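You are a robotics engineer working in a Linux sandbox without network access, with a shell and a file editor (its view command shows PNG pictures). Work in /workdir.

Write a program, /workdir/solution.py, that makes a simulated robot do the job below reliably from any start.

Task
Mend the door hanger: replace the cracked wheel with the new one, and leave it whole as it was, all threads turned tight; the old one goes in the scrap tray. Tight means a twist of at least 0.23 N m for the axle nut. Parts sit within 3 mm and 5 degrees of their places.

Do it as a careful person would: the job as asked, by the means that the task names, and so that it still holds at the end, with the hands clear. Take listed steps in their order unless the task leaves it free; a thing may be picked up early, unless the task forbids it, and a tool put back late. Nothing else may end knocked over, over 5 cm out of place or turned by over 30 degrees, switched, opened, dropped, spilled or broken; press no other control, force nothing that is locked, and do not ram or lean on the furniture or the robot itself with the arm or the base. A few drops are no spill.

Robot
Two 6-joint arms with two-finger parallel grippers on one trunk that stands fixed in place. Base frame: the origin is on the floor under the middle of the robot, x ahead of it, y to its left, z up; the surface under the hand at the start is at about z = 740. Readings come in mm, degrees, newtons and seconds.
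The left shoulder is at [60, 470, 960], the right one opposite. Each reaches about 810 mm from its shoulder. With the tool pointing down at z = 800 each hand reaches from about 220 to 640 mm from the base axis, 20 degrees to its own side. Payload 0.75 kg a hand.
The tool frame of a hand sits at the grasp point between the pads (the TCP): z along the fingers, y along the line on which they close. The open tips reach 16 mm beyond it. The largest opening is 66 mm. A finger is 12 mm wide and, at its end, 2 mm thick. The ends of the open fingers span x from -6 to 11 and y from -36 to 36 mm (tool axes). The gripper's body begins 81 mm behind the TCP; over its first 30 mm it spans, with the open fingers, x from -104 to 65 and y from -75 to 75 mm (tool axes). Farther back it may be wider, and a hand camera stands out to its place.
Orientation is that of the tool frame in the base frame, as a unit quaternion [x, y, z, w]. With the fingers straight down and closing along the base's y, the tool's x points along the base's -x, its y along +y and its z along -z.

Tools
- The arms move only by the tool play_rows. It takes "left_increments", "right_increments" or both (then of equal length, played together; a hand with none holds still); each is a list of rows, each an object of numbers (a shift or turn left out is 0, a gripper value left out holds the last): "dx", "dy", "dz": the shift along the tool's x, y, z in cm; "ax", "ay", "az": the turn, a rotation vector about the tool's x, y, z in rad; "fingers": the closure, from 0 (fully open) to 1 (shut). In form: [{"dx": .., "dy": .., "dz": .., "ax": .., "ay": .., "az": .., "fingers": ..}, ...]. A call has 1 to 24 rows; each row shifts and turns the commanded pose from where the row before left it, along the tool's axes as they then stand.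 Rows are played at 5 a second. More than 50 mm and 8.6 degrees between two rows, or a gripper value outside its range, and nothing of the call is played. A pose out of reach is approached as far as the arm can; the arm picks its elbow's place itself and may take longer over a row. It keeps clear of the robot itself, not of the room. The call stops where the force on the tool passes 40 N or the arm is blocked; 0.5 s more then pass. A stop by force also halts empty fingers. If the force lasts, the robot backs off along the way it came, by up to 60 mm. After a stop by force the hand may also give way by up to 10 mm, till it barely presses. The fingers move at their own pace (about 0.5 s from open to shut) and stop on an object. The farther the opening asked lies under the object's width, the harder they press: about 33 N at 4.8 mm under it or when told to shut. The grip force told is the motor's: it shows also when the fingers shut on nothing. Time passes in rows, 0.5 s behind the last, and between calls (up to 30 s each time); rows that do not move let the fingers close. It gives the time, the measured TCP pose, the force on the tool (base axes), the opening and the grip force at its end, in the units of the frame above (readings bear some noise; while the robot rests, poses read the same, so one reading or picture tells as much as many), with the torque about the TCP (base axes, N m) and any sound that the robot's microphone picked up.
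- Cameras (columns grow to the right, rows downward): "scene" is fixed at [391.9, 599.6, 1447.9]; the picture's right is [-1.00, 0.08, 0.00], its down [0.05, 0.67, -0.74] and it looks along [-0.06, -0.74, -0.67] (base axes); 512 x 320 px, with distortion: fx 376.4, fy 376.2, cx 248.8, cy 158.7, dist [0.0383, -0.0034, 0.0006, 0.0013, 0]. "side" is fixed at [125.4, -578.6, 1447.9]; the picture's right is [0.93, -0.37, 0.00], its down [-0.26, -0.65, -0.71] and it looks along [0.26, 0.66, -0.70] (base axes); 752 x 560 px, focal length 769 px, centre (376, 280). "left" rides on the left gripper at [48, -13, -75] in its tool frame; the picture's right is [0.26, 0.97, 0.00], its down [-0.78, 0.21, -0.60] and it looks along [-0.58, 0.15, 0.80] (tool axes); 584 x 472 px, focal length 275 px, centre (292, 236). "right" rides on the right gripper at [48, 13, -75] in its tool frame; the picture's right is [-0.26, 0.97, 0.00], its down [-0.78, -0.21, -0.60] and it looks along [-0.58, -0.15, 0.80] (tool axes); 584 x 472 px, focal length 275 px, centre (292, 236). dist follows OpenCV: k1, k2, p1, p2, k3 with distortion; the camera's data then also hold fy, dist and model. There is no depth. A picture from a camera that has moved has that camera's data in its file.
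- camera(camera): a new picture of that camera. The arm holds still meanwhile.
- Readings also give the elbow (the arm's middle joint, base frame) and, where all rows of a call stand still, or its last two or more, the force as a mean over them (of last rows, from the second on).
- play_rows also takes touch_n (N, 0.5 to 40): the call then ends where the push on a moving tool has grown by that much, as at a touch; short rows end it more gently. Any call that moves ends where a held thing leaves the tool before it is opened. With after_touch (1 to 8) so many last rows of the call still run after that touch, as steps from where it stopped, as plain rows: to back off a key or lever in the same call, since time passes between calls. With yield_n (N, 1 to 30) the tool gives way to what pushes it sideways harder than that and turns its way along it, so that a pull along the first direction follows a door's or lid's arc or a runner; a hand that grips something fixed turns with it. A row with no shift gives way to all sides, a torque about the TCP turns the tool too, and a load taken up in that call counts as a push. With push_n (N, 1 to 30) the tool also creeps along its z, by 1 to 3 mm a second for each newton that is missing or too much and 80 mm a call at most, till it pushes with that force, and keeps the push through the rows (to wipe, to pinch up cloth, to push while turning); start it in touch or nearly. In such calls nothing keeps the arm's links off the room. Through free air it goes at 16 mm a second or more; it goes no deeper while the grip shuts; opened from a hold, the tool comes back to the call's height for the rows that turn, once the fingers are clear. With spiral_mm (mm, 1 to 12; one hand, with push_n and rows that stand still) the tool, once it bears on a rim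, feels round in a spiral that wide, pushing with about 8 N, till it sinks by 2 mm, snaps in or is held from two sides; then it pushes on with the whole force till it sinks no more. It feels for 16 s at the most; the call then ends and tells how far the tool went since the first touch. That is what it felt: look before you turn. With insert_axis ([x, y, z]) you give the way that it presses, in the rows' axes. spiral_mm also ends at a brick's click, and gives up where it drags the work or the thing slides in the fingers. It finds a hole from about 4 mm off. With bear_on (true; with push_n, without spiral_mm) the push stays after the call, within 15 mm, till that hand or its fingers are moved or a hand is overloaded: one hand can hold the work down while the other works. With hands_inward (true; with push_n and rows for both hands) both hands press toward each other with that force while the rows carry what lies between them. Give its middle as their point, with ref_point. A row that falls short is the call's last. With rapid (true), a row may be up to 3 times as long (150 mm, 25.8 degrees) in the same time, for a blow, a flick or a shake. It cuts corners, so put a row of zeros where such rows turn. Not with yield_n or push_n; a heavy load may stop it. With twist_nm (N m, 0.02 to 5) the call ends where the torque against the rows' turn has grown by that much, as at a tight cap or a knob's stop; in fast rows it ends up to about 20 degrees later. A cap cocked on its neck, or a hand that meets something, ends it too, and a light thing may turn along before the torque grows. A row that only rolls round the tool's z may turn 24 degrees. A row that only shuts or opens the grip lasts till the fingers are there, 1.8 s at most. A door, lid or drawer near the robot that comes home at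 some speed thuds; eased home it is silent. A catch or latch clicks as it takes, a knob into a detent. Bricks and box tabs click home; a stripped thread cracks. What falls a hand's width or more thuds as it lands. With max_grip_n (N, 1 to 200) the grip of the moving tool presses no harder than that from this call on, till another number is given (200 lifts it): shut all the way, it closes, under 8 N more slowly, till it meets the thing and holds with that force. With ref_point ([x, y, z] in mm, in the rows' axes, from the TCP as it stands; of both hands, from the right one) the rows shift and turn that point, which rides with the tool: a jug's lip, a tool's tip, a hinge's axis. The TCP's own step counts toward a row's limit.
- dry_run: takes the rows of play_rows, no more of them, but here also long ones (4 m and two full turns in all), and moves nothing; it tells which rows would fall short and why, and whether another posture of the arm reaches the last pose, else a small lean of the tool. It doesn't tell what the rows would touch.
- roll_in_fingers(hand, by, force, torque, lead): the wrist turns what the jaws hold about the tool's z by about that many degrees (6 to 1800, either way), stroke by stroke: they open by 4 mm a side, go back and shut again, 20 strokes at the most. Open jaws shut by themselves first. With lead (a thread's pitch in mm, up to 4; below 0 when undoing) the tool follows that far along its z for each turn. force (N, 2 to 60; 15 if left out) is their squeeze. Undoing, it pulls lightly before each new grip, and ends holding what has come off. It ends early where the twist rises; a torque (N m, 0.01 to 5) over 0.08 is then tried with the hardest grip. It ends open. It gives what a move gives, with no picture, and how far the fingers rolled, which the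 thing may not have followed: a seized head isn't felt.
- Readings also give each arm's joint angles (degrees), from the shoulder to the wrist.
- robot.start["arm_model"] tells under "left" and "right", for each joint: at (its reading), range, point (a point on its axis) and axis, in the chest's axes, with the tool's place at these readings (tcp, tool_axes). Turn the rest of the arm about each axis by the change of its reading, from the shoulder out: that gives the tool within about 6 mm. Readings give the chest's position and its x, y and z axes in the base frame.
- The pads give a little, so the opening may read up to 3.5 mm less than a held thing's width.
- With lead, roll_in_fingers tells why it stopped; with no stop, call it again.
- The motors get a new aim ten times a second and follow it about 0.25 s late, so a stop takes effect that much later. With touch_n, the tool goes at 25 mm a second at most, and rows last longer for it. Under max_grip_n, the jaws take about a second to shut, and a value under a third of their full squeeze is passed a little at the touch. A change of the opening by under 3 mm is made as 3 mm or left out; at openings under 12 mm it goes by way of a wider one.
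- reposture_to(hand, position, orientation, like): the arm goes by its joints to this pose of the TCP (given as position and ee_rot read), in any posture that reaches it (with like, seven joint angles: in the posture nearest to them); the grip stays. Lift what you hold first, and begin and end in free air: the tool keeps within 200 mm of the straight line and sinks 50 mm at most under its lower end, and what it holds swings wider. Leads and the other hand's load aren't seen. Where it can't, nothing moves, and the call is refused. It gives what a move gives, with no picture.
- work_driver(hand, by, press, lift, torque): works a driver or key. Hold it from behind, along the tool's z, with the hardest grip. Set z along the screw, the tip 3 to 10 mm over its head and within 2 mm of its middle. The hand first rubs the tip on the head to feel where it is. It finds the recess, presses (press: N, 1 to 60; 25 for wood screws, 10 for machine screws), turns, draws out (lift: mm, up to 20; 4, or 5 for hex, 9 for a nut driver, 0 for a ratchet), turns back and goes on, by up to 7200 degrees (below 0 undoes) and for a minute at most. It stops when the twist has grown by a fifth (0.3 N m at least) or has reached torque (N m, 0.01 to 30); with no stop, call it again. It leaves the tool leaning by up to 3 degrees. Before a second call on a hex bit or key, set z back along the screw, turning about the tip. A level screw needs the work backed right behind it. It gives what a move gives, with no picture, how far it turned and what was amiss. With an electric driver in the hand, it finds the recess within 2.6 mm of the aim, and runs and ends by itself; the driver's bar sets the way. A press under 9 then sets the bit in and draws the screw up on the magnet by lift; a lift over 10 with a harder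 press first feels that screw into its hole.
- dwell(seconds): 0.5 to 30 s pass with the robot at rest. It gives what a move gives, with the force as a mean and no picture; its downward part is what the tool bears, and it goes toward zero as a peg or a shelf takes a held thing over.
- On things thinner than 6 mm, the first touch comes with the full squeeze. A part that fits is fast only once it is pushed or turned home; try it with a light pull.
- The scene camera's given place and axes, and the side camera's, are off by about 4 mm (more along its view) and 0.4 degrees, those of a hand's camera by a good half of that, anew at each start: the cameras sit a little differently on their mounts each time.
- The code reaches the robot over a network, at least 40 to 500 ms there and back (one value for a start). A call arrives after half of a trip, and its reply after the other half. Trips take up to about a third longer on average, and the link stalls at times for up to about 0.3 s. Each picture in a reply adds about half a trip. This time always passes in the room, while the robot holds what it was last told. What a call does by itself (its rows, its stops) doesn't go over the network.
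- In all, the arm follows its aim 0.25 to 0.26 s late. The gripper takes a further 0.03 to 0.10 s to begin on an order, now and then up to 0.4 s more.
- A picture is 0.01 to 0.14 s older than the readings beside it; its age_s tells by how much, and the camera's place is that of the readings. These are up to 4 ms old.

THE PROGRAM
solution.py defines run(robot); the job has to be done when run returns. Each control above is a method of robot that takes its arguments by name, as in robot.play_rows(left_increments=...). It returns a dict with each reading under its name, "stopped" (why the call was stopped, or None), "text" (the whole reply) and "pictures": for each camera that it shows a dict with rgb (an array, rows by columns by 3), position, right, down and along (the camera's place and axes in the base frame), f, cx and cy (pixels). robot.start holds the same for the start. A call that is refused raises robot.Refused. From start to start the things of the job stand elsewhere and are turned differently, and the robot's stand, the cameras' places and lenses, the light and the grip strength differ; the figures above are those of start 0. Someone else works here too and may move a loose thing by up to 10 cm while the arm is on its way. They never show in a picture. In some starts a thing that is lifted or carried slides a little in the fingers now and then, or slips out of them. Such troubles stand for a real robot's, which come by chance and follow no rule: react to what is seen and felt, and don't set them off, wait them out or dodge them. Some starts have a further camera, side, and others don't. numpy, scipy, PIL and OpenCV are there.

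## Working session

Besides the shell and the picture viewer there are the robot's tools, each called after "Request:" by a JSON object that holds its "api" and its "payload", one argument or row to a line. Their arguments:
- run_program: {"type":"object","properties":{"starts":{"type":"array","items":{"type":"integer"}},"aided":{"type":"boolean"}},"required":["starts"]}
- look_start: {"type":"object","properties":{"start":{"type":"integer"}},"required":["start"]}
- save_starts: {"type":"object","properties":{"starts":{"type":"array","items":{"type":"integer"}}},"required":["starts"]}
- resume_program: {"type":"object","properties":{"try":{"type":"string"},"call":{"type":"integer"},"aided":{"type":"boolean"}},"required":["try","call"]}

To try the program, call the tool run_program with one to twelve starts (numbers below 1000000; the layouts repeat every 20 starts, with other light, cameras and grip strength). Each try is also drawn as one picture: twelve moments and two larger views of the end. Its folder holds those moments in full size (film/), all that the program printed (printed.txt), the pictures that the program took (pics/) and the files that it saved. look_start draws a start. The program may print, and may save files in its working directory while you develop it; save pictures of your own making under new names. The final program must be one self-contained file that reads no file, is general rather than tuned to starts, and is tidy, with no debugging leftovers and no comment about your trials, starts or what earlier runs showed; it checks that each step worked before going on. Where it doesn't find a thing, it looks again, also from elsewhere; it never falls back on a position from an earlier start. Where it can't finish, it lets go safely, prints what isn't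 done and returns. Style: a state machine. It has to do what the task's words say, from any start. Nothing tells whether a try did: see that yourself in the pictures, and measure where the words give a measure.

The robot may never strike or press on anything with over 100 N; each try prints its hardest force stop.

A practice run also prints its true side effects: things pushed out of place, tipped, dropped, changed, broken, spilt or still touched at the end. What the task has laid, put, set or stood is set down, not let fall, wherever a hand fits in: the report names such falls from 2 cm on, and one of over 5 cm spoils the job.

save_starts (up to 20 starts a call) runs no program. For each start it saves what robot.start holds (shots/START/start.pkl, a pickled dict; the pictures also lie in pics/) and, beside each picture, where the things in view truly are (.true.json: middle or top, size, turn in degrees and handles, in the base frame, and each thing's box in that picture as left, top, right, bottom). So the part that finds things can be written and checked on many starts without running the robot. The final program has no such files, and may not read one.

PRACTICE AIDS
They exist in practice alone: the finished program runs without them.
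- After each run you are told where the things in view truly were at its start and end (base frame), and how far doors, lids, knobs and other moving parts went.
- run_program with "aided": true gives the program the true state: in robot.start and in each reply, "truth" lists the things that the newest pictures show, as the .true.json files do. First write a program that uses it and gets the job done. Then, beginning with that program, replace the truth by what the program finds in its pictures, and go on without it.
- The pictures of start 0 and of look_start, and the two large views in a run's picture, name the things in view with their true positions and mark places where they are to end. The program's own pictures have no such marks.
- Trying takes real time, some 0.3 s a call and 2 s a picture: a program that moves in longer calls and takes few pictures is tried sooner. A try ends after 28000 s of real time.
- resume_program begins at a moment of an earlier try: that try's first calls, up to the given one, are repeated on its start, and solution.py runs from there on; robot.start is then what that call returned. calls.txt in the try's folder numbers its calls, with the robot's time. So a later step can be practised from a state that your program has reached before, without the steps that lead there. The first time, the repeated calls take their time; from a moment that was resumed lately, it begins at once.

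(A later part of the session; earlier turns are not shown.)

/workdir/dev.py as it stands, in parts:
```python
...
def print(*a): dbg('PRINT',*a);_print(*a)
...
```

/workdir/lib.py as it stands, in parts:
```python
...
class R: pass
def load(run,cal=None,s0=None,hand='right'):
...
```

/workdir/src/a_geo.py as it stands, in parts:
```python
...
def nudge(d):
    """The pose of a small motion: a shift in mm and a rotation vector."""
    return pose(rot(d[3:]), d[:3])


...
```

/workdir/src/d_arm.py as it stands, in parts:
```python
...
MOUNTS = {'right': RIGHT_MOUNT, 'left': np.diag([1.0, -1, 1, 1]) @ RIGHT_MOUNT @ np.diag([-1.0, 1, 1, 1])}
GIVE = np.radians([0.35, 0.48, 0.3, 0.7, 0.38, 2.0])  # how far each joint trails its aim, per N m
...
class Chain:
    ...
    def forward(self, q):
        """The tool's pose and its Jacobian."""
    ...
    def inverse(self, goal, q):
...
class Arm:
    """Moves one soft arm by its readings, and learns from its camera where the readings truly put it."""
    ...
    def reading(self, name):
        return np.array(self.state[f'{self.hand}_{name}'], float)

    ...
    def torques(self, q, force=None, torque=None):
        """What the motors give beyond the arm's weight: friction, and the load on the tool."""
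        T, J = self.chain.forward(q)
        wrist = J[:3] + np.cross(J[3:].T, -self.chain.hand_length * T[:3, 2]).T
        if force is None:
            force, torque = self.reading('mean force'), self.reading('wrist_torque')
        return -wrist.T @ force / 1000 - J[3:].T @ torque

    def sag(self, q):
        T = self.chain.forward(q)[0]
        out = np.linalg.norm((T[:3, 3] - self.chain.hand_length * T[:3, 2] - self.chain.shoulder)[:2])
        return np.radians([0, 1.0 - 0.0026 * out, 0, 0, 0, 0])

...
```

```bash
cd /workdir; cat > t27.py <<'E'
from lib import *
def aims(run):
    L=pickle.load(open(f'/workdir/runs/{run}/log.pkl','rb'));r=R();r.start=L[0][2];st=dict(r.start);arms={h:Arm(r,h,st) for h in MOUNTS}
    def est(a):
        q=a.joints;return q+a.sag(q)+GIVE*a.torques(q)
    out=[]
    for i,(n,k,rep) in enumerate(L):
        if n!='play_rows': continue
        h='left' if 'left_increments' in k else 'right';a=arms[h];q0=est(a);T=a.chain.forward(q0)[0]
        for row in k[h+'_increments']: T=T@nudge(np.array([row.get(x,0) for x in('dx','dy','dz','ax','ay','az')])*[10,10,10,1,1,1])
        st.update({f'{hand}_mean force': rep[f'{hand}_wrist_force'] for hand in MOUNTS}, **rep)
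        q1=est(a);qp=a.chain.inverse(T,q1);T1=a.chain.forward(q1)[0]
        out.append((i,h,len(k[h+'_increments']),bool(rep['stopped']),h+'_mean force' in rep,(T1-T)[:3,3],np.degrees(q1-qp),a.reading('mean force'),a.torques(a.joints),a.reading('position')))
    return out
if __name__=='__main__':
  al=[]
  for run in sys.argv[1:]:
    o=aims(run)
    for j,x in enumerate(o):
        if x[4] and not x[3]:
            al.append(np.linalg.norm(x[5]))
            if al[-1]>9: print(run,x[0],x[1],x[2],x[5].round(),x[6].round(1),x[7].round(),x[8].round(1))
  print(len(al),np.quantile(al,[.5,.9,.99]))
E
python3 t27.py 032_start117 030_start114 030_start109 032_start129 032_start133 | cut -c1-200
```

```text
032_start117 43 right 5 [-3. -3. -8.] [-0.1  0.8  0.2  0.1  0.3 -0.1] [0. 1. 0.] [-0.2  0.3  0.4  0.1  0.3 -0. ]
032_start117 68 right 5 [ 4.  2. 10.] [-0.1 -0.9 -0.4  0.1 -0.1 -0.7] [-1. -1.  1.] [-0.1  0.2 -0.2  0.  -0.3 -0. ]
032_start117 81 right 5 [ 4.  4. 13.] [ 0.1 -1.3 -0.3 -0.1 -0.3 -0.6] [-0.  0.  4.] [-0.1  1.8  0.9 -0.1 -0.3 -0. ]
032_start117 128 right 5 [ 4.  3. 15.] [ 0.2 -1.6 -0.2 -0.2 -0.2 -0.5] [-0. -0. -0.] [ 0.  -0.1 -0.1 -0.  -0.  -0. ]
032_start117 129 right 5 [-2. -2. -9.] [-0.   1.1 -0.2  0.   0.4 -0.3] [-2. -2. -5.] [ 0.  -1.7 -1.3  0.1  0.3  0.1]
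032_start117 135 right 5 [4. 1. 9.] [-0.2 -1.1  0.1  0.2 -0.6 -0.5] [ 3.  2. -0.] [-0.2 -0.6  0.3  0.1 -0.1  0. ]
032_start117 167 right 5 [ 8.  2. 14.] [-0.2 -1.6 -0.3  0.1  0.1  0. ] [2. 1. 1.] [-0.1  0.2  0.5  0.1 -0.3  0. ]
032_start117 168 right 8 [-2.  1. -9.] [ 0.1  1.   0.1  0.3 -0.4 -0.6] [-0. -0. -7.] [ 0.1 -2.9 -1.5  0.   0.3 -0. ]
032_start117 244 left 6 [ -4.   4. -10.] [ 0.1  1.2  0.1 -0.2  0.2 -0. ] [-7.  8. 11.] [ 0.4  4.7  0.1 -0.2 -0.3  0. ]
032_start117 245 left 5 [ 7. -6. 19.] [-0.1 -2.1 -0.4  0.1  0.4 -0.1] [-4.  4. -0.] [ 0.1  0.2 -0.9 -0.   0.3 -0. ]
032_start117 246 left 6 [ -2.   2. -11.] [ 0.1  1.   0.6 -0.2 -1.3  0.1] [ 4. -4. -7.] [ 0.2 -2.9 -0.3 -0.1  0.3 -0. ]
032_start117 282 right 5 [3. 3. 8.] [ 0.1 -0.7 -0.3 -0.  -0.2 -0. ] [-1. -0.  5.] [-0.1  2.1  0.8 -0.  -0.3 -0. ]
032_start117 292 right 7 [3. 4. 8.] [ 0.1 -0.2 -1.2 -0.3  0.5 -0. ] [ 5.  6. -7.] [ 0.2 -3.9 -1.  -0.1  0.1  0. ]
032_start117 335 right 5 [-1. -3. -8.] [-0.1  1.  -0.3  0.1  0.4 -0.1] [ -6. -14.   5.] [-0.3  3.4  0.6  0.   0.4 -0. ]
032_start117 336 right 7 [ 2.  3. 12.] [-0.  -1.6  0.9 -0.1 -1.   0. ] [ 5. 12. -9.] [-0.1 -5.3 -1.4 -0.1  0.2 -0. ]
032_start117 343 right 6 [ -4.  -4. -12.] [-0.1  1.3  0.2 -0.1  0.4 -0.1] [ 0. -0.  9.] [ 0.1  4.   2.  -0.1 -0.3 -0. ]
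032_start117 555 right 7 [ -5.  -8. -12.] [-0.1  1.3  0.8 -0.1 -0.2  0.2] [ 2.  3. 13.] [-0.3  4.9  3.   0.1 -0.5 -0. ]
032_start117 556 right 20 [6. 6. 9.] [-0.2 -1.2 -0.5 -0.3 -0.2  0.1] [ 6.  8. -6.] [-0.1 -2.5  1.   0.1 -0.2  0. ]
030_start114 43 right 5 [ -6.  -5. -18.] [ 0.1  0.8  1.9  0.1 -0.4 -0.4] [4. 3. 9.] [ 0.4  4.7  2.6 -0.1 -0.2  0. ]
030_start114 44 right 5 [ 2.  2. 11.] [ 0.  -0.9 -0.2  0.  -0.1  0.5] [-15. -16.  -0.] [-0.   1.7 -0.3 -0.   0.2  0. ]
030_start114 51 right 5 [ -3.  -2. -13.] [-0.   1.5 -0.3  0.3  0.5  0.2] [4. 5. 7.] [-0.3  3.7  2.3  0.   0.   0. ]
030_start114 52 right 5 [ 1.  2. 11.] [ 0.1 -1.4  0.5 -0.2 -0.6  0.3] [17. 18. -1.] [ 0.3 -3.1 -0.  -0.1 -0.2 -0. ]
030_start114 55 right 5 [ -1.  -3. -11.] [-0.1  0.6  1.  -0.1 -0.6  0.1] [ 8. 10.  8.] [-0.4  3.4  2.2 -0.  -0.5 -0. ]
030_start114 58 right 5 [ 3.  2. 12.] [-0.1 -0.9 -0.5  0.1 -0.2 -0.4] [18. 19. -2.] [ 0.1 -3.3  0.1 -0.   0.3 -0. ]
030_start114 65 right 5 [ 1.  2. 10.] [ 0.  -0.5 -1.   0.1  0.6 -0.7] [-8. -9. -2.] [ 0.   0.1 -0.6  0.1  0.4 -0. ]
030_start114 80 right 5 [-2. -2. -9.] [-0.   1.4 -1.   0.1  1.1  0.1] [-14. -15.  -1.] [-0.   1.4 -0.4  0.   0.5  0. ]
030_start114 82 right 5 [1. 3. 9.] [ 0.1 -0.5 -0.8  0.1  0.4 -0.6] [ -9. -10.  -2.] [ 0.1  0.3 -0.5  0.1  0.4 -0. ]
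030_start114 95 right 5 [ -2.  -2. -10.] [ 0.   0.8  0.3 -0.1  0.1  0. ] [-10. -11.  -1.] [-0.2  1.2 -0.1 -0.1  0.3 -0. ]
030_start114 105 right 5 [ -2.  -3. -12.] [ 0.1  0.8  0.7 -0.3 -0.3  0.1] [14. 16.  8.] [-0.2  2.7  2.4 -0.1 -0.4 -0. ]
030_start114 117 right 7 [3. 4. 9.] [ 0.  -0.7 -0.6  0.1  0.1  0. ] [ 1.  0. -7.] [ 0.1 -2.8 -1.2  0.1  0.4  0. ]
030_start114 137 right 5 [2. 3. 9.] [ 0.  -0.9 -0.1  0.2 -0.3 -0.7] [6. 6. 9.] [ 0.2  3.7  2.9  0.  -0.3 -0.1]
030_start114 138 right 6 [ 4.  3. 11.] [ 0.  -0.7 -0.8 -0.  -0.1 -0.2] [-1. -2. -7.] [ 0.2 -3.1 -1.8  0.   0.3 -0. ]
030_start114 150 right 5 [-2. -3. -9.] [-0.1  0.7  0.4  0.  -0.1  0. ] [5. 5. 8.] [-0.2  3.1  2.5  0.  -0.4  0. ]
030_start114 152 right 5 [ 4.  4. 14.] [ 0.1 -1.3 -0.3  0.1 -0.3 -0.7] [1. 1. 4.] [-0.1  1.7  0.9 -0.  -0.3 -0. ]
030_start114 156 right 5 [ -3.  -4. -11.] [-0.1  0.9  0.5 -0.  -0.1  0. ] [6. 6. 8.] [-0.3  3.4  2.7  0.  -0.4  0. ]
030_start114 159 right 5 [2. 2. 9.] [-0.  -0.7 -0.4  0.  -0.   0.1] [-2. -2. -6.] [ 0.2 -2.9 -1.7  0.1  0.3  0. ]
030_start114 172 right 5 [3. 1. 8.] [-0.1 -0.6 -0.4 -0.1 -0.  -0.3] [-8. -8. -2.] [ 0.1 -0.3 -1.5 -0.   0.1  0. ]
030_start114 200 right 5 [ -3.  -3. -11.] [-0.   0.7  0.9  0.1 -0.6 -0. ] [8. 7. 8.] [ 0.3  3.4  2.7  0.1 -0.5  0. ]
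030_start114 201 right 9 [ 3.  3. 16.] [ 0.  -1.  -1.  -0.   0.3 -0. ] [-1. -1. -9.] [ 0.1 -4.7 -2.4  0.1  0.4  0. ]
030_start114 287 left 6 [-5.  5. -7.] [-0.1  0.9  0.3 -0.   0.2  0.1] [-5.  6. 11.] [ 0.4  4.  -0.1 -0.  -0.3  0.1]
030_start114 318 right 5 [ -4.  -5. -15.] [ 0.   1.3  0.2 -0.2  0.3  0.1] [ 1.  1. 11.] [ 0.1  5.7  2.9 -0.1 -0.5  0. ]
030_start114 319 right 5 [ 4.  6. 15.] [ 0.  -1.3 -0.3  0.1 -0.4 -0.1] [3. 3. 5.] [ 0.2  2.3  1.5 -0.  -0.3  0. ]
030_start114 371 right 7 [ -4.  -5. -15.] [-0.2  1.6 -0.1  0.3  0.8 -0.2] [6. 6. 9.] [-0.3  4.1  2.8  0.  -0.5  0. ]
030_start114 372 right 5 [ 4.  3. 14.] [-0.1 -1.3 -0.2  0.1 -0.4 -0.3] [16. 16. -5.] [ 0.  -4.7 -0.1 -0.1 -0.2 -0. ]
030_start114 377 right 6 [-2. -1. -9.] [ 0.   0.6  0.6  0.1 -0.3  0. ] [6. 5. 5.] [ 0.2  1.7  1.5 -0.  -0.4 -0. ]
030_start114 382 right 7 [ -5.  -3. -16.] [ 0.1  1.3  0.5 -0.   0.   0.1] [1. 1. 8.] [ 0.1  4.4  2.3  0.1 -0.1  0. ]
030_start114 406 right 20 [ 2.  1. 10.] [-0.1 -0.9 -0.1 -0.   0.   0.1] [-9. -9. -0.] [-0.3  0.6 -1.2 -0.2 -0.3 -0. ]
030_start114 424 right 5 [ 3.  3. 10.] [-0.1 -1.   0.1  0.2 -0.6  0.5] [3. 3. 1.] [-0.   0.1  0.1  0.1 -0.4  0. ]
030_start114 429 right 5 [ -4.  -3. -12.] [ 0.1  0.7  1.  -0.1 -0.1  0.2] [14. 14. 10.] [ 0.3  4.   3.  -0.1 -0.4  0. ]
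030_start114 431 right 5 [3. 1. 9.] [-0.2 -0.9 -0.   0.3 -0.2  0.6] [-0.  0.  3.] [-0.2  1.2  0.5  0.1 -0.3  0. ]
030_start114 438 right 5 [ -2.  -4. -14.] [-0.1  1.2  0.2 -0.1  0.3  0.8] [ 2.  2. -4.] [-0.  -2.3 -0.8 -0.1  0.3  0. ]
030_start114 456 right 5 [ -4.  -3. -11.] [ 0.2 -0.   2.1 -0.2 -0.9  0. ] [7. 7. 7.] [ 0.1  3.1  2.2  0.  -0.1 -0. ]
030_start114 457 right 5 [1. 2. 9.] [ 0.1 -0.7 -0.3 -0.1  0.1 -0. ] [-18. -19.  -1.] [-0.   1.9 -0.5  0.1  0.3 -0. ]
030_start114 464 right 5 [ -2.  -4. -18.] [-0.1  1.5  0.5 -0.   0.1  0.4] [-3. -3. -6.] [-0.3 -3.  -1.7  0.1  0.3 -0. ]
030_start114 500 right 6 [ -4.  -3. -13.] [ 0.1  1.1  0.6 -0.1  0.1 -0.2] [11. 10.  9.] [ 0.   3.   3.4  0.  -0.5  0. ]
030_start114 501 right 20 [ 5.  4. 21.] [-0.  -1.9 -0.4  0.1 -0.2 -0.3] [-8. -7. -6.] [ 0.2 -2.3 -2.7 -0.  -0.2 -0. ]
030_start114 521 right 5 [ -6.  -5. -17.] [ 0.   1.2  1.1 -0.  -0.1 -0.1] [ 8.  7. 13.] [ 0.1  5.7  4.2 -0.  -0.5 -0. ]
030_start114 523 right 5 [3. 3. 9.] [ 0.  -0.9 -0.1 -0.1 -0.4  0.7] [2. 1. 4.] [ 0.1  1.9  1.1 -0.  -0.3  0. ]
030_start114 539 right 5 [-2. -2. -9.] [ 0.   0.8  0.3 -0.1  0.  -0.6] [-2. -1.  5.] [-0.4  3.   1.4  0.   0.2  0. ]
030_start114 551 right 5 [2. 3. 9.] [ 0.1 -0.5 -0.8 -0.1  0.4  0.5] [-5. -4. -3.] [-0.1 -1.1 -1.4 -0.1  0.1  0. ]
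030_start114 554 right 5 [ -5.  -2. -10.] [ 0.2  0.7  0.7  0.1 -0.  -0.7] [4. 4. 7.] [-0.1  3.3  2.3  0.  -0.3  0. ]
030_start109 55 right 5 [ -5.  -3. -15.] [ 0.1  1.   1.   0.  -0.   0.5] [2. 2. 8.] [-0.1  4.1  2.1 -0.1 -0.4  0.1]
030_start109 69 right 5 [ 3.  2. 14.] [ 0.  -0.7 -1.2 -0.1  0.4 -0. ] [20. 15. -1.] [ 0.3 -3.3 -0.3 -0.  -0.2  0. ]
030_start109 77 right 5 [ 5.  2. 17.] [-0.2 -1.4 -0.5  0.  -0.  -0.4] [3. 3. 4.] [ 0.1  1.7  1.  -0.  -0.2 -0. ]
030_start109 97 right 5 [ 2.  1. 13.] [-0.1 -1.7  0.9  0.  -0.7 -0.2] [10.  8. -0.] [ 0.  -1.3 -0.1 -0.  -0.3  0. ]
030_start109 104 right 5 [ 3.  2. 12.] [-0.1 -1.  -0.4  0.2  0.  -0.5] [ 0. -0. -3.] [ 0.2 -1.8 -0.8  0.1  0.2 -0. ]
030_start109 144 right 5 [ 3.  2. 10.] [-0.  -0.9 -0.3  0.  -0.1 -0.7] [-4. -3. -1.] [ 0.1 -0.3 -0.7  0.  -0.1 -0. ]
030_start109 158 right 5 [ 3.  4. 15.] [ 0.1 -1.5 -0.1  0.1 -0.4 -0.4] [6. 4. 5.] [ 0.1  1.9  1.6  0.  -0.3 -0. ]
030_start109 166 right 5 [ 4.  3. 12.] [ 0.  -0.9 -0.7  0.  -0.1 -0.8] [ 1.  1. -0.] [-0.  -0.4 -0.1  0.  -0.1 -0. ]
030_start109 171 right 5 [ 4.  4. 13.] [ 0.1 -0.9 -0.9 -0.1  0.3 -0.3] [-11.  -7.  -2.] [-0.1  0.3 -1.1 -0.   0.3 -0. ]
030_start109 174 right 5 [-3. -2. -9.] [-0.   0.4  1.1  0.  -0.5  0.4] [6. 4. 7.] [ 0.1  2.9  2.  -0.  -0.4  0. ]
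030_start109 176 right 5 [ 6.  4. 21.] [ 0.  -1.7 -1.1  0.   0.3 -0.2] [-10.  -6.  -2.] [-0.   0.2 -0.9  0.   0.3  0. ]
030_start109 225 right 7 [5. 3. 8.] [-0.  -0.9 -0.4 -0.3 -0.   0.2] [-1. -1. -7.] [-0.  -2.4 -1.6  0.   0.3 -0. ]
030_start109 254 left 7 [ -3.   4. -10.] [-0.1  0.9  0.4  0.2 -0.2 -0.1] [ 2. -4.  8.] [-0.4  3.2  1.9  0.1 -0.8  0. ]
030_start109 255 left 5 [ 3. -4. 10.] [ 0.  -0.7 -0.6  0.   0.2 -0.2] [ 3. -4. -7.] [-0.1 -3.3 -0.8 -0.1  0.3 -0.1]
030_start109 295 right 10 [ -5.  -3. -13.] [ 0.1  1.1  0.2 -0.2  0.3  0.2] [1. 0. 8.] [ 0.3  4.2  2.1 -0.1 -0.3  0. ]
030_start109 306 right 4 [ 2.  2. 11.] [-0.  -1.8  0.4  0.1  0.1  0. ] [ 2.  3. -1.] [-0.4 -0.2  0.8  0.1  0.   0.1]
030_start109 340 right 7 [ 4.  4. 11.] [ 0.1 -1.  -0.6  0.1  0.2 -0.1] [ -1.  -1. -10.] [ 0.1 -4.2 -2.3  0.   0.3  0. ]
030_start109 351 right 6 [ -7.  -6. -23.] [-0.   1.9  0.9 -0.1  0.1  0.1] [12.  8. 12.] [ 0.3  5.4  3.8 -0.2 -0.5  0. ]
030_start109 352 right 5 [ 6.  4. 21.] [ 0.  -1.5 -1.3 -0.1  0.5  0.1] [-21. -15.  -3.] [ 0.1  0.7 -1.8  0.   0.2  0. ]
030_start109 363 right 7 [ -8.  -6. -24.] [ 0.1  2.1  0.7 -0.2  0.4  0.1] [10.  7. 12.] [ 0.1  5.6  3.7 -0.  -0.5  0. ]
030_start109 364 right 5 [ 2.  2. 10.] [-0.  -1.  -0.1  0.2 -0.1 -0.1] [-1. -0.  4.] [-0.2  2.1  0.9  0.1 -0.2  0. ]
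030_start109 365 right 5 [3. 3. 9.] [-0.  -0.5 -0.8  0.3  0.1 -0.1] [-14. -10.  -1.] [-0.2  1.1 -0.8  0.1  0.2 -0. ]
030_start109 381 right 6 [ -7.  -4. -19.] [ 0.2  1.4  0.7 -0.4  0.1  0.2] [ 3.  1. 11.] [ 0.6  5.2  3.   0.  -0.4 -0. ]
030_start109 382 right 20 [ 6.  4. 29.] [-0.3 -1.7 -2.3  0.5  1.  -0.4] [-21. -23.  -9.] [-0.1 -2.7 -3.2  0.   0.2  0.1]
030_start109 394 right 5 [ -2.  -2. -11.] [ 0.1  0.6  0.9 -0.1 -0.5 -0.4] [5. 4. 4.] [ 0.2  2.   1.4 -0.1 -0.1 -0.1]
030_start109 400 right 5 [-3. -4. -8.] [-0.1 -0.2  2.  -0.  -0.6 -0.8] [ 0. -0.  3.] [ 0.2  2.1  1.2 -0.   0.3 -0. ]
030_start109 406 right 5 [ 1.  4. 11.] [ 0.2 -0.7 -0.8 -0.1  0.3  0.8] [10.  8. -2.] [-0.  -2.4 -0.6 -0.  -0.3 -0. ]
030_start109 411 right 5 [ 1.  2. 10.] [ 0.  -0.9 -0.   0.2 -0.1  0.7] [-4. -3. -1.] [-0.2 -0.2 -0.4  0.   0.2  0.1]
030_start109 425 right 6 [ 4.  4. 18.] [ 0.  -0.8 -1.8  0.1  0.5 -0.1] [14. 12. -3.] [-0.3 -3.8 -1.1 -0.  -0.3 -0. ]
030_start109 432 right 5 [ -2.  -1. -10.] [ 0.   1.  -0.   0.1  0.1 -0. ] [ 7.  6. -1.] [-0.1 -1.2 -0.1  0.2  0.  -0. ]
030_start109 435 right 5 [ -1.  -2. -14.] [-0.1  1.2  0.2  0.1 -0.1  0.2] [-2. -1. -3.] [-0.1 -1.9 -1.2  0.1 -0.3  0. ]
030_start109 493 right 5 [ -4.  -4. -14.] [-0.2  1.1  0.6  0.2 -0.1 -0.2] [ 9.  6. 10.] [ 0.   4.4  3.3 -0.  -0.4  0. ]
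030_start109 494 right 20 [ 6.  4. 22.] [ 0.1 -1.8 -0.8 -0.2 -0.1 -0.2] [22. 14. -6.] [ 0.4 -6.1 -0.5  0.  -0.4  0. ]
030_start109 508 right 5 [ -5.  -4. -12.] [-0.   0.9  0.6 -0.1  0.3  0. ] [8. 5. 9.] [-0.   4.2  3.2  0.  -0.1  0. ]
030_start109 514 right 5 [ -6.  -5. -18.] [ 0.   1.5  0.7 -0.2  0.2 -0.2] [ 9.  6. 13.] [ 0.   5.6  3.9 -0.1 -0.5 -0.1]
030_start109 536 right 5 [ 3.  3. 11.] [ 0.1 -0.9 -0.4 -0.  -0.   0.2] [-4. -2. -3.] [-0.2 -1.3 -1.   0.1  0.2  0. ]
030_start109 540 right 5 [ -3.  -3. -10.] [-0.   0.8  0.6 -0.1 -0.2  0. ] [8. 5. 8.] [ 0.1  3.5  2.7 -0.1 -0.3  0. ]
032_start129 59 right 5 [ 5.  1. 16.] [-0.3 -1.6  0.1  0.1 -0.4 -0.1] [9. 8. 2.] [-0.2 -0.3  0.3 -0.  -0.3  0. ]
032_start129 60 right 5 [ -2.  -0. -10.] [ 0.1  1.3 -0.6 -0.   0.4 -0.5] [23. 18. -0.] [ 0.4 -2.6  0.3 -0.  -0.3 -0. ]
032_start129 67 right 5 [ 2.  3. 11.] [ 0.1 -1.  -0.1  0.1 -0.2 -0.6] [-8. -7. -2.] [ 0.1 -0.7 -1.   0.  -0.3 -0. ]
032_start129 73 right 5 [ 2.  2. 11.] [-0.  -1.4  0.6  0.  -0.6 -0.3] [9. 8. 2.] [-0.2 -0.4  0.3 -0.  -0.3  0. ]
032_start129 74 right 5 [-0. -1. -9.] [-0.1  1.7 -1.6  0.1  0.9 -0.6] [14. 11. -2.] [ 0.2 -2.6 -0.3 -0.   0.1 -0. ]
032_start129 86 right 5 [ 3.  3. 14.] [ 0.1 -1.3 -0.2 -0.2 -0.3 -0.5] [9. 7. 4.] [ 0.1  1.2  1.  -0.1 -0.3 -0. ]
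032_start129 92 right 5 [ 4.  2. 15.] [-0.1 -1.4 -0.2 -0.1 -0.3 -0.5] [8. 6. 4.] [ 0.2  1.3  1.  -0.1 -0.3 -0.1]
032_start129 101 right 5 [ 0.  3. 12.] [ 0.2 -1.3  0.3  0.1 -0.2 -0.2] [7. 6. 1.] [-0.1 -0.2  0.3  0.  -0.3  0. ]
032_start129 170 right 5 [ 3.  4. 12.] [ 0.1 -0.8 -0.8  0.   0.1 -0.5] [-8. -5. -3.] [ 0.  -0.5 -1.1 -0.   0.2 -0. ]
032_start129 195 right 5 [ -3.  -1. -11.] [-0.   1.   0.1  0.1  0.2 -0.1] [11.  8. -0.] [ 0.1 -1.   0.7  0.1  0.2  0. ]
032_start129 196 right 8 [ 3.  2. 14.] [-0.  -1.  -0.8 -0.   0.1 -0. ] [-1. -0. -9.] [-0.2 -4.8 -2.4 -0.   0.3 -0. ]
032_start129 200 right 6 [ -7.  -5. -11.] [-0.1  1.7 -0.   0.   0.8 -0.1] [-11.  -7.  12.] [-0.1  4.9 -0.7  0.1 -0.  -0.1]
032_start129 201 right 5 [-7. -5. -7.] [-0.   0.8  0.8  0.1 -0.1 -0. ] [-6. -3. 17.] [-0.2  6.5  1.6  0.  -0.1 -0.1]
032_start129 202 right 7 [11.  8. 16.] [ 0.1 -1.8 -0.9 -0.  -0.8  0. ] [-1. -1. -7.] [ 0.1 -2.7 -1.7  0.   0.1 -0. ]
032_start129 220 right 5 [ 3.  2. 12.] [ 0.1 -1.5  0.1 -0.   0.3  0.1] [-2. -1. -0.] [-0.1  0.2 -0.3 -0.   0.2  0. ]
032_start129 268 right 9 [ -3.  -3. -10.] [-0.   0.6  0.6  0.  -0.2 -0.1] [2. 2. 7.] [-0.   3.5  2.  -0.  -0.3 -0.1]
032_start129 279 right 7 [ 6.  4. 12.] [-0.  -1.1 -0.6  0.2 -0.2  0.2] [-0.  0. -7.] [-0.1 -3.  -1.5  0.1  0.2  0.1]
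032_start129 287 right 6 [ -6.  -4. -17.] [0.1 1.4 0.5 0.1 0.2 0.1] [ 7.  6. 10.] [ 0.1  4.8  3.3  0.  -0.3  0. ]
032_start129 288 right 5 [3. 2. 9.] [ 0.1 -0.7 -0.4 -0.3  0.  -0. ] [1. 1. 6.] [-0.1  3.4  1.8 -0.1 -0.2 -0. ]
032_start129 309 right 7 [ -3.  -1. -13.] [ 0.1  1.7 -0.9 -0.1  0.9  0. ] [-12.  -9.   6.] [ 0.1  4.2  0.7  0.1 -0.3 -0. ]
032_start129 330 right 6 [-4. -1. -9.] [ 0.1  0.8  0.1 -0.   0.5  0.4] [1. 1. 8.] [-0.   3.6  1.9  0.2 -0.4  0. ]
032_start129 347 right 5 [ 4.  2. 16.] [-0.2 -1.7  0.3  0.3 -0.6  0.6] [11. 10.  3.] [-0.2  0.1  0.7  0.1 -0.3  0.1]
032_start129 364 right 5 [ 4. -0. 12.] [-0.2 -1.2  0.1 -0.  -0.3  0.5] [ 1.  2. -2.] [-0.4 -1.4 -0.7  0.1 -0.2  0.1]
032_start129 367 right 5 [ -3.  -0. -10.] [ 0.2  1.1 -0.3 -0.1  0.4 -0.3] [-14. -12.   4.] [ 0.4  3.3  0.5  0.1 -0.3 -0.1]
032_start129 373 right 5 [ 3.  2. 16.] [-0.  -1.5 -0.1 -0.  -0.2  0.5] [-2. -1. -1.] [-0.1 -0.5 -0.4  0.  -0.1  0.1]
032_start129 381 right 5 [ -2.  -2. -14.] [-0.   1.3  0.  -0.1  0.2  0.5] [ 7.  5. -2.] [-0.  -2.4 -0.9 -0.  -0.3  0. ]
032_start129 383 right 5 [-2. -1. -9.] [ 0.   0.8  0.1  0.1 -0.  -0.4] [-8. -5.  4.] [-0.3  3.2  1.2  0.1  0.1 -0. ]
032_start129 384 right 5 [ -2.  -2. -10.] [-0.   0.6  0.7 -0.1 -0.4 -0. ] [ 9.  8. 10.] [-0.3  4.7  2.8  0.1 -0.4 -0. ]
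032_start129 395 right 5 [ 5.  2. 14.] [-0.2 -0.8 -1.1  0.1  0.3 -0.1] [-11.  -9.   1.] [ 0.1  1.9  0.2  0.  -0.  -0. ]
032_start129 402 right 5 [ -2.  -1. -11.] [ 0.1  1.1 -0.1 -0.   0.2 -0.1] [-3. -2.  0.] [-0.3  0.5  0.1 -0.1  0.2 -0. ]
032_start133 48 left 5 [ -2.   4. -10.] [-0.2 -0.   1.9  0.1 -1.2 -0.3] [ 6. -7.  6.] [-0.3  2.5  1.8  0.  -0.4  0. ]
032_start133 54 left 5 [ -3.   2. -10.] [ 0.1  0.8  0.4 -0.3  0.  -0.3] [-5.  6.  4.] [ 0.4  3.3  1.3 -0.1  0.3  0. ]
032_start133 66 left 5 [ 1. -2.  9.] [ 0.1 -0.7 -0.4 -0.2  0.1  0.8] [ 0.  0. -5.] [ 0.1 -2.6 -1.3 -0.1  0.1  0. ]
032_start133 72 left 5 [ 3. -3. 10.] [-0.  -1.   0.  -0.  -0.6  0.8] [ 13. -13.   2.] [-0.  -0.4  0.9  0.1 -0.3  0. ]
032_start133 78 left 5 [2. 0. 9.] [-0.1 -1.   0.2 -0.2 -0.   0.6] [ 9. -9.  0.] [-0.  -1.2  0.3 -0.1 -0.1  0. ]
032_start133 90 left 5 [ 2. -3. 13.] [ 0.  -1.1 -0.3  0.1 -0.   0.8] [-10.  10.  -3.] [-0.2 -0.5 -1.2  0.1  0.2  0.1]
032_start133 94 left 5 [ -2.   1. -10.] [ 0.2  0.5  1.  -0.3 -0.7  0.2] [ 16. -15.   7.] [ 0.3  1.7  2.3 -0.2 -0.4 -0. ]
032_start133 123 right 6 [ 2.  2. 13.] [ 0.  -0.3 -1.9 -0.2  1.1 -0. ] [-3. -3. -7.] [-0.4 -3.  -1.6 -0.1  0.4  0.1]
032_start133 126 right 5 [-2. -2. -9.] [ 0.  -0.3  2.2  0.1 -1.5 -0.2] [17. 19.  6.] [ 0.1  1.   1.8  0.2 -0.4 -0. ]
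032_start133 131 right 5 [ -2.  -2. -11.] [-0.   0.5  0.9  0.1 -0.5 -0.1] [-0. -1.  5.] [ 0.1  3.3  1.6  0.   0.  -0. ]
032_start133 133 right 5 [ 2.  1. 10.] [-0.1 -0.5 -0.8 -0.   0.6 -0.3] [-16. -19.  -0.] [ 0.   2.1 -0.1 -0.   0.4 -0. ]
032_start133 152 right 5 [ 3.  4. 19.] [ 0.  -1.6 -0.4  0.   0.  -0.7] [-2. -2.  2.] [ 0.1  1.6  0.6 -0.  -0.1 -0. ]
032_start133 161 right 5 [ -2.  -2. -11.] [-0.1  0.9  0.1  0.1  0.2 -0.1] [-13. -14.  -2.] [-0.3  0.5 -0.5 -0.   0.4  0. ]
032_start133 176 right 5 [ -3.  -1. -12.] [ 0.1  1.2 -0.3  0.1  0.4 -0.1] [-18. -21.  -1.] [ 0.2  2.5 -0.   0.   0.4 -0. ]
032_start133 178 right 5 [ 3.  3. 15.] [-0.1 -0.9 -1.   0.2  0.4 -0.8] [-17. -20.  -2.] [ 0.3  1.3 -0.6  0.1  0.3 -0.1]
032_start133 182 right 5 [ 1.  1. 14.] [-0.  -1.1 -0.3 -0.   0.3  0.6] [ 1.  1. -6.] [ 0.  -3.3 -1.5 -0.1  0.4 -0. ]
032_start133 186 right 7 [ 1.  3. 17.] [ 0.1 -1.7  0.2  0.2 -0.4 -0.2] [13. 15.  1.] [ 0.2 -1.7 -0.2  0.1 -0.3  0. ]
032_start133 285 left 5 [-2.  3. -9.] [-0.1  0.6  0.6 -0.  -0.3 -0.1] [ 6. -7.  8.] [-0.3  3.3  2.6  0.  -0.4 -0. ]
032_start133 286 left 9 [ 3. -2. 13.] [-0.1 -1.  -0.4  0.2 -0.3 -0.2] [-2.  2. -8.] [-0.1 -3.8 -2.1  0.   0.3 -0. ]
032_start133 290 left 6 [ -5.   5. -10.] [-0.   1.1  0.6 -0.2 -0.4  0.4] [ 3. -2. 13.] [-0.1  4.5  2.7 -0.  -0.6  0.1]
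032_start133 292 left 6 [ 4. -4.  8.] [-0.2 -0.7 -0.5  0.7 -0.1 -0.4] [-2.  1. -8.] [-0.3 -2.8 -1.7  0.1  0.3  0. ]
032_start133 301 left 5 [-2.  3. -9.] [-0.   0.9 -0.1 -0.1  0.4  0. ] [ 1. -1. -0.] [-0.1  0.3  0.5  0.   0.4  0. ]
032_start133 302 left 12 [ 3. -1.  9.] [-0.1 -0.8  0.   0.1 -0.5 -0. ] [ 1. -2. -8.] [-0.3 -4.2 -1.9  0.1  0.3  0. ]
032_start133 307 left 6 [-5.  2. -7.] [-0.   1.3  0.2  0.2 -0.2 -0.5] [-4.  2. 20.] [-0.2  5.1  0.9  0.  -0.8  0.1]
032_start133 341 right 6 [ -5.  -5. -11.] [ 0.1  0.6  1.3  0.1 -0.7  0. ] [3. 5. 9.] [-0.3  3.8  2.2  0.1 -0.8  0. ]
032_start133 353 left 7 [-4.  3. -7.] [ 0.2  0.6  0.3 -0.   0.4  0.2] [-7. 12.  6.] [ 0.5  3.2 -0.  -0.  -0.3 -0.2]
032_start133 356 left 5 [-4.  3. -8.] [ 0.1  0.3  1.   0.2 -0.4  0. ] [ 4. -7.  5.] [-0.1  2.7  2.   0.2 -0.4 -0. ]
032_start133 360 left 7 [ 3. -4. 11.] [ 0.  -1.  -0.1 -0.  -0.6 -0. ] [ 5. -8. -8.] [ 0.2 -4.3 -1.  -0.1  0.3 -0. ]
032_start133 405 left 7 [5. 1. 8.] [-0.3 -0.4 -0.8 -0.3  0.2 -0.6] [-3.  2. -7.] [ 0.1 -3.2 -1.9 -0.   0.3 -0. ]
032_start133 422 left 7 [ 3. -2. 10.] [-0.1 -0.4 -1.1  0.4  0.8 -0.1] [ -2.   1. -10.] [-0.2 -5.  -2.5  0.1  0.4  0. ]
032_start133 454 left 7 [ -4.   4. -18.] [ 0.   1.8 -0.2 -0.   0.7  0.2] [-12.  12.   6.] [ 0.   5.4  1.8 -0.   0.2  0. ]
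032_start133 456 left 20 [ 2. -4. 16.] [ 0.  -1.8  0.6  0.2 -1.  -0.2] [ 1. -1. -1.] [ 0.2 -0.7 -0.4 -0.  -0.3 -0. ]
032_start133 469 left 5 [ -3.   5. -12.] [-0.1  1.   0.6  0.  -0.3  0.1] [ 13. -18.  -1.] [-0.1 -0.8  2.3  0.  -0.3  0. ]
032_start133 470 left 7 [ 3. -4. 17.] [-0.  -1.7  0.  -0.  -0.2 -0.3] [ 4. -6. -6.] [-0.1 -3.7 -1.1 -0.  -0.2 -0. ]
032_start133 476 left 20 [ 2. -2.  9.] [ 0.  -0.7 -0.4 -0.1 -0.   0.3] [ 5. -5. -2.] [ 0.3 -2.  -0.5  0.  -0.  -0.1]
032_start133 490 left 5 [ -4.   3. -13.] [ 0.1  1.2  0.1 -0.1  0.5  0.1] [ 1. -0.  8.] [ 0.2  4.6  2.4 -0.1  0.1  0. ]
032_start133 492 left 5 [ 2. -6. 17.] [ 0.2 -1.6 -0.3  0.  -0.2 -0.1] [ 6. -7.  4.] [-0.1  1.4  1.2 -0.  -0.3  0. ]
032_start133 496 left 5 [ -4.   4. -13.] [ 0.   1.   0.5 -0.   0.2 -0.1] [ 14. -14.  11.] [ 0.1  4.4  3.3 -0.  -0.4 -0. ]
032_start133 505 left 5 [ 4. -3. 16.] [-0.1 -1.2 -0.9  0.1  0.1 -0.7] [-7.  8. -2.] [ 0.1 -0.2 -0.9  0.  -0.1 -0. ]
032_start133 510 left 5 [ 3. -1. 12.] [-0.1 -1.1 -0.2 -0.2 -0.  -0.7] [-2.  3. -2.] [ 0.1 -0.7 -0.5 -0.1  0.1 -0. ]
032_start133 514 left 5 [ 1. -2. 10.] [ 0.  -0.8 -0.3  0.1  0.1 -0.6] [-8.  8. -3.] [ 0.1 -0.6 -1.   0.1  0.3 -0. ]
032_start133 544 left 5 [ 1. -2. 10.] [ 0.1 -0.9 -0.2 -0.   0.  -0.2] [ 19. -21.  -2.] [-0.2 -3.8 -0.1 -0.1 -0.4 -0. ]
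032_start133 562 left 5 [ 3. -5. 18.] [ 0.2 -1.7 -0.2 -0.  -0.3  0.4] [ 8. -8.  3.] [ 0.1  0.4  0.8 -0.1 -0.3  0. ]
032_start133 576 left 5 [ 3. -1.  9.] [-0.1 -0.5 -0.6  0.1  0.3  0.6] [-17.  17.  -3.] [ 0.   0.6 -1.2  0.   0.3 -0. ]
032_start133 604 right 9 [ -3.  -4. -10.] [-0.   0.8  0.5 -0.3 -0.3  0.3] [16. 13.  5.] [ 1.4  2.3  3.8 -0.  -0.4 -0. ]
032_start133 605 right 8 [-0.  3.  9.] [ 0.2 -1.1  0.3  0.3 -0.5 -0. ] [-1. -1. -7.] [-0.2 -3.3 -1.8  0.1  0.3  0. ]
032_start133 629 right 5 [-3. -0. -9.] [ 0.2  0.9 -0.1 -0.1  0.3 -0.5] [-20. -19.   0.] [ 0.9  2.5 -0.5  0.1  0.3 -0. ]
032_start133 630 right 5 [1. 0. 9.] [-0.2 -0.8  0.1  0.4 -0.  -0.1] [25. 21. -4.] [ 0.2 -4.7  0.1  0.1  0.1  0.1]
032_start133 631 right 6 [ -4.  -1. -13.] [0.1 1.1 0.1 0.1 0.2 0.1] [-12. -13.   6.] [ 0.8  4.6  0.9 -0.1 -0.3 -0. ]
032_start133 632 right 20 [ 3.  1. 10.] [-0.1 -0.9  0.2 -0.3 -0.5 -0. ] [-10. -16.  -1.] [ 0.6  0.9 -2.1 -0.1  0.3 -0. ]
032_start133 645 right 5 [ -3.  -3. -15.] [ 0.   1.3  0.2  0.1  0.3 -0. ] [-12. -14.   0.] [-0.2  2.   0.3  0.1  0.4  0. ]
032_start133 648 right 5 [ 1.  3. 11.] [ 0.1 -1.3  0.5 -0.1 -0.8  0.7] [ 3.  3. -2.] [ 0.1 -1.5 -0.4  0.   0.3  0. ]
032_start133 653 right 5 [-1. -1. -9.] [ 0.   0.3  1.1 -0.1 -0.8  0.1] [8. 9. 7.] [ 0.2  2.8  1.7  0.  -0.6  0. ]
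032_start133 654 right 5 [ 1.  2. 13.] [ 0.  -0.4 -1.6 -0.   1.2  0.3] [-16. -19.  -4.] [ 0.1  0.  -1.1 -0.   0.3 -0. ]
032_start133 656 right 5 [ 2.  3. 11.] [ 0.1 -0.1 -1.7 -0.2  0.8  0.8] [-2. -2.  2.] [ 0.1  1.1  0.3  0.  -0.2  0.1]
032_start133 665 right 5 [ 3.  3. 13.] [-0.  -0.9 -0.5 -0.1  0.1  0.8] [-11. -13.   1.] [0.3 2.1 0.3 0.1 0.2 0. ]
032_start133 673 right 5 [-1.  4. 11.] [ 0.3 -0.6 -0.9 -0.   0.5  0.3] [-7. -9. -3.] [ 0.1 -0.3 -0.6 -0.   0.3  0. ]
032_start133 682 right 5 [ 2.  3. 12.] [ 0.1 -0.9 -0.4 -0.4 -0.   0.9] [-8. -9. -2.] [ 0.   0.2 -0.5 -0.   0.1  0. ]
032_start133 728 left 6 [-7.  4. -8.] [-0.1  1.4  0.2  0.2  0.5 -0.3] [ 1.  0. 17.] [ 0.3  5.1  2.5 -0.1 -0.5 -0.1]
032_start133 729 left 5 [13. -6. 16.] [-0.1 -2.6 -0.7  0.1  0.1  0.3] [ 2. -1.  0.] [-0.1 -0.2  0.3  0.  -0.2  0. ]
032_start133 730 left 7 [-4.  2. -9.] [ 0.1  1.2  0.6 -0.2 -0.9 -0.2] [-2.  1. -9.] [ 0.1 -2.3 -1.8 -0.1  0.3 -0. ]
032_start133 749 left 6 [-8.  4. -8.] [ 0.   1.3  0.3 -0.   0.3 -0. ] [ 0. -2. 17.] [-0.5  5.1  2.5 -0.1 -0.5 -0.1]
032_start133 791 left 6 [-10.   5. -10.] [0.  1.7 0.4 0.  0.4 0.2] [ 1. -1. 20.] [-0.2  5.9  3.   0.1 -0.4  0.1]
032_start133 807 left 6 [ -8.   3. -10.] [-0.   1.7  0.2  0.4  0.3 -0.5] [-4.  0. 20.] [-0.6  5.9  1.7  0.  -0.5  0.1]
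032_start133 825 left 6 [-6.  3. -6.] [ 0.1  1.3 -0.2 -0.1  1.2  0.2] [-11.   7.  17.] [ 0.6  5.  -1.  -0.1 -0.4  0. ]
032_start133 826 left 5 [ 5. -2. 13.] [-0.2 -2.5  0.4  0.1  0.   0.1] [ 2. -1.  0.] [-0.  -0.1  0.4  0.1 -0.2  0.1]
032_start133 881 left 6 [-7.  4. -5.] [ 0.1  0.8  0.5 -0.3  0.3  0.1] [ 3. -1. 15.] [ 0.3  4.2  2.6 -0.2 -0.5 -0. ]
032_start133 916 left 6 [-7.  4. -7.] [ 0.   1.1  0.3 -0.1  0.4  0.1] [ 1. -0. 16.] [ 0.1  4.7  2.5  0.1 -0.4  0. ]
032_start133 934 left 6 [-6.  4. -7.] [-0.1  1.3  0.1  0.2  0.6 -0. ] [-7.  3. 18.] [-0.3  5.2  0.4  0.  -0.5  0.1]
032_start133 975 left 6 [-13.   6. -12.] [ 0.1  1.9  0.7 -0.1  0.5  0.2] [ 1.  0. 23.] [ 0.3  7.   3.4 -0.1 -0.5 -0.1]
032_start133 976 left 5 [ 9. -5.  8.] [ 0.1 -1.2 -0.5 -0.1 -0.6  0.1] [-10.   5.  11.] [-0.2  3.  -1.5  0.1 -0.5  0.1]
032_start133 996 left 6 [-9.  4. -9.] [ 0.1  1.4  0.5 -0.2  0.3  0.1] [ 3. -1. 18.] [ 0.1  5.3  3.1 -0.  -0.6  0. ]
032_start133 997 left 5 [ 7. -4.  6.] [-0.  -1.1 -0.2  0.  -0.7  0.4] [ 4. -2.  7.] [ 0.   1.8  1.7 -0.  -0.4  0. ]
032_start133 1017 left 7 [-6.  4. -7.] [-0.3  1.2  0.1  0.1  0.6  0. ] [-8.  3. 16.] [-0.5  4.9  0.1 -0.  -0.4  0.1]
032_start133 1018 left 5 [ 7. -5. 13.] [ 0.2 -2.4  0.1  0.1 -0.2 -0.2] [ 2. -1.  1.] [-0.1  0.   0.3  0.1 -0.3  0.1]
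2364 [ 2.06  8.13 17.38]
```

```bash
cd /workdir; cat > t28.py <<'E'
from t27 import *
tot=[];peak=[];X=[]
for run in sys.argv[1:]:
    L=pickle.load(open(f'/workdir/runs/{run}/log.pkl','rb'));o={x[0]:x for x in aims(run)}
    acc={h:np.zeros(3) for h in MOUNTS};aq={h:np.zeros(6) for h in MOUNTS};pk={h:0 for h in MOUNTS};stop={h:False for h in MOUNTS}
    for i,(n,k,rep) in enumerate(L):
        if i in o:
            x=o[i];h=x[1];acc[h]=acc[h]+x[5];aq[h]=aq[h]+x[6];stop[h]|=x[3]
            if x[4]:
                pk[h]=max(pk[h],np.linalg.norm(acc[h]))
                if not stop[h]: X.append(np.r_[x[8],aq[h]])
        elif n=='camera':
            h=k['camera']
            if not stop[h] and pk[h]>0: tot.append((np.linalg.norm(acc[h]),pk[h]))
            acc[h]=np.zeros(3);aq[h]=np.zeros(6);pk[h]=0;stop[h]=False
tot=np.array(tot);print(len(tot),np.quantile(tot,[.5,.75,.9,.99],axis=0).T)
b=tot[tot[:,1]>12];print(len(b),np.quantile(b,[.5,.75,.9,.99],axis=0).T)
X=np.array(X)
for j,edges in ((0,[-2,-.5,-.3,-.1,.1,.3,.5,2]),(1,[-8,-5,-4,-3,-2,-1,0,1,2,3,4,5,8]),(2,[-4,-2.5,-1.8,-1.2,-.6,0,.6,1.2,1.8,2.5,5]),(4,[-1,-.6,-.45,-.35,-.2,0,.2,.35,.45,1])):
    print(j,'give',np.degrees(GIVE[j]))
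    for a,c in zip(edges,edges[1:]):
        m=(X[:,j]>a)&(X[:,j]<=c)
        if m.sum()>3: print('  %.2f n%d disc %.2f sd %.2f'%(X[m,j].mean(),m.sum(),X[m,6+j].mean(),X[m,6+j].std()),end=';')
    print()
E
python3 t28.py 032_start117 030_start114 030_start109 032_start129 032_start133 032_start107 032_start118
```

```text
601 [[ 2.12  3.19  4.23  6.32]
 [ 2.66  5.08 10.28 20.33]]
35 [[ 3.34  4.67  5.32  6.38]
 [14.55 17.76 21.77 25.25]]
0 give 0.35
  -0.77 n14 disc 0.03 sd 0.15;  -0.36 n178 disc -0.01 sd 0.18;  -0.19 n867 disc -0.00 sd 0.21;  0.00 n963 disc 0.01 sd 0.17;  0.19 n774 disc -0.00 sd 0.18;  0.36 n187 disc 0.01 sd 0.19;  0.67 n19 disc 0.04 sd 0.16;
1 give 0.48
  -5.38 n4 disc -0.10 sd 0.20;  -4.41 n48 disc -0.13 sd 0.38;  -3.36 n451 disc 0.05 sd 0.44;  -2.57 n400 disc 0.14 sd 0.41;  -1.49 n236 disc -0.00 sd 0.45;  -0.51 n382 disc 0.09 sd 0.49;  0.45 n264 disc 0.12 sd 0.57;  1.59 n879 disc 0.06 sd 0.40;  2.35 n194 disc 0.43 sd 0.47;  3.40 n83 disc 0.79 sd 0.45;  4.43 n39 disc 1.29 sd 0.51;  5.62 n22 disc 1.60 sd 0.32;
2 give 0.3
  -2.92 n7 disc -0.88 sd 0.67;  -2.00 n137 disc -0.18 sd 0.54;  -1.51 n519 disc -0.17 sd 0.63;  -0.91 n433 disc -0.25 sd 0.87;  -0.29 n482 disc -0.26 sd 0.97;  0.28 n423 disc -0.16 sd 0.95;  0.95 n587 disc -0.03 sd 0.65;  1.35 n311 disc 0.15 sd 0.52;  2.10 n64 disc 0.32 sd 0.63;  3.06 n39 disc 0.28 sd 0.60;
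4 give 0.38
  -0.70 n8 disc 0.26 sd 0.37;  -0.50 n38 disc 0.22 sd 0.37;  -0.38 n213 disc 0.04 sd 0.48;  -0.29 n995 disc 0.06 sd 0.50;  -0.11 n368 disc 0.12 sd 0.54;  0.10 n334 disc 0.09 sd 0.53;  0.29 n906 disc 0.07 sd 0.56;  0.37 n137 disc 0.03 sd 0.47;
```

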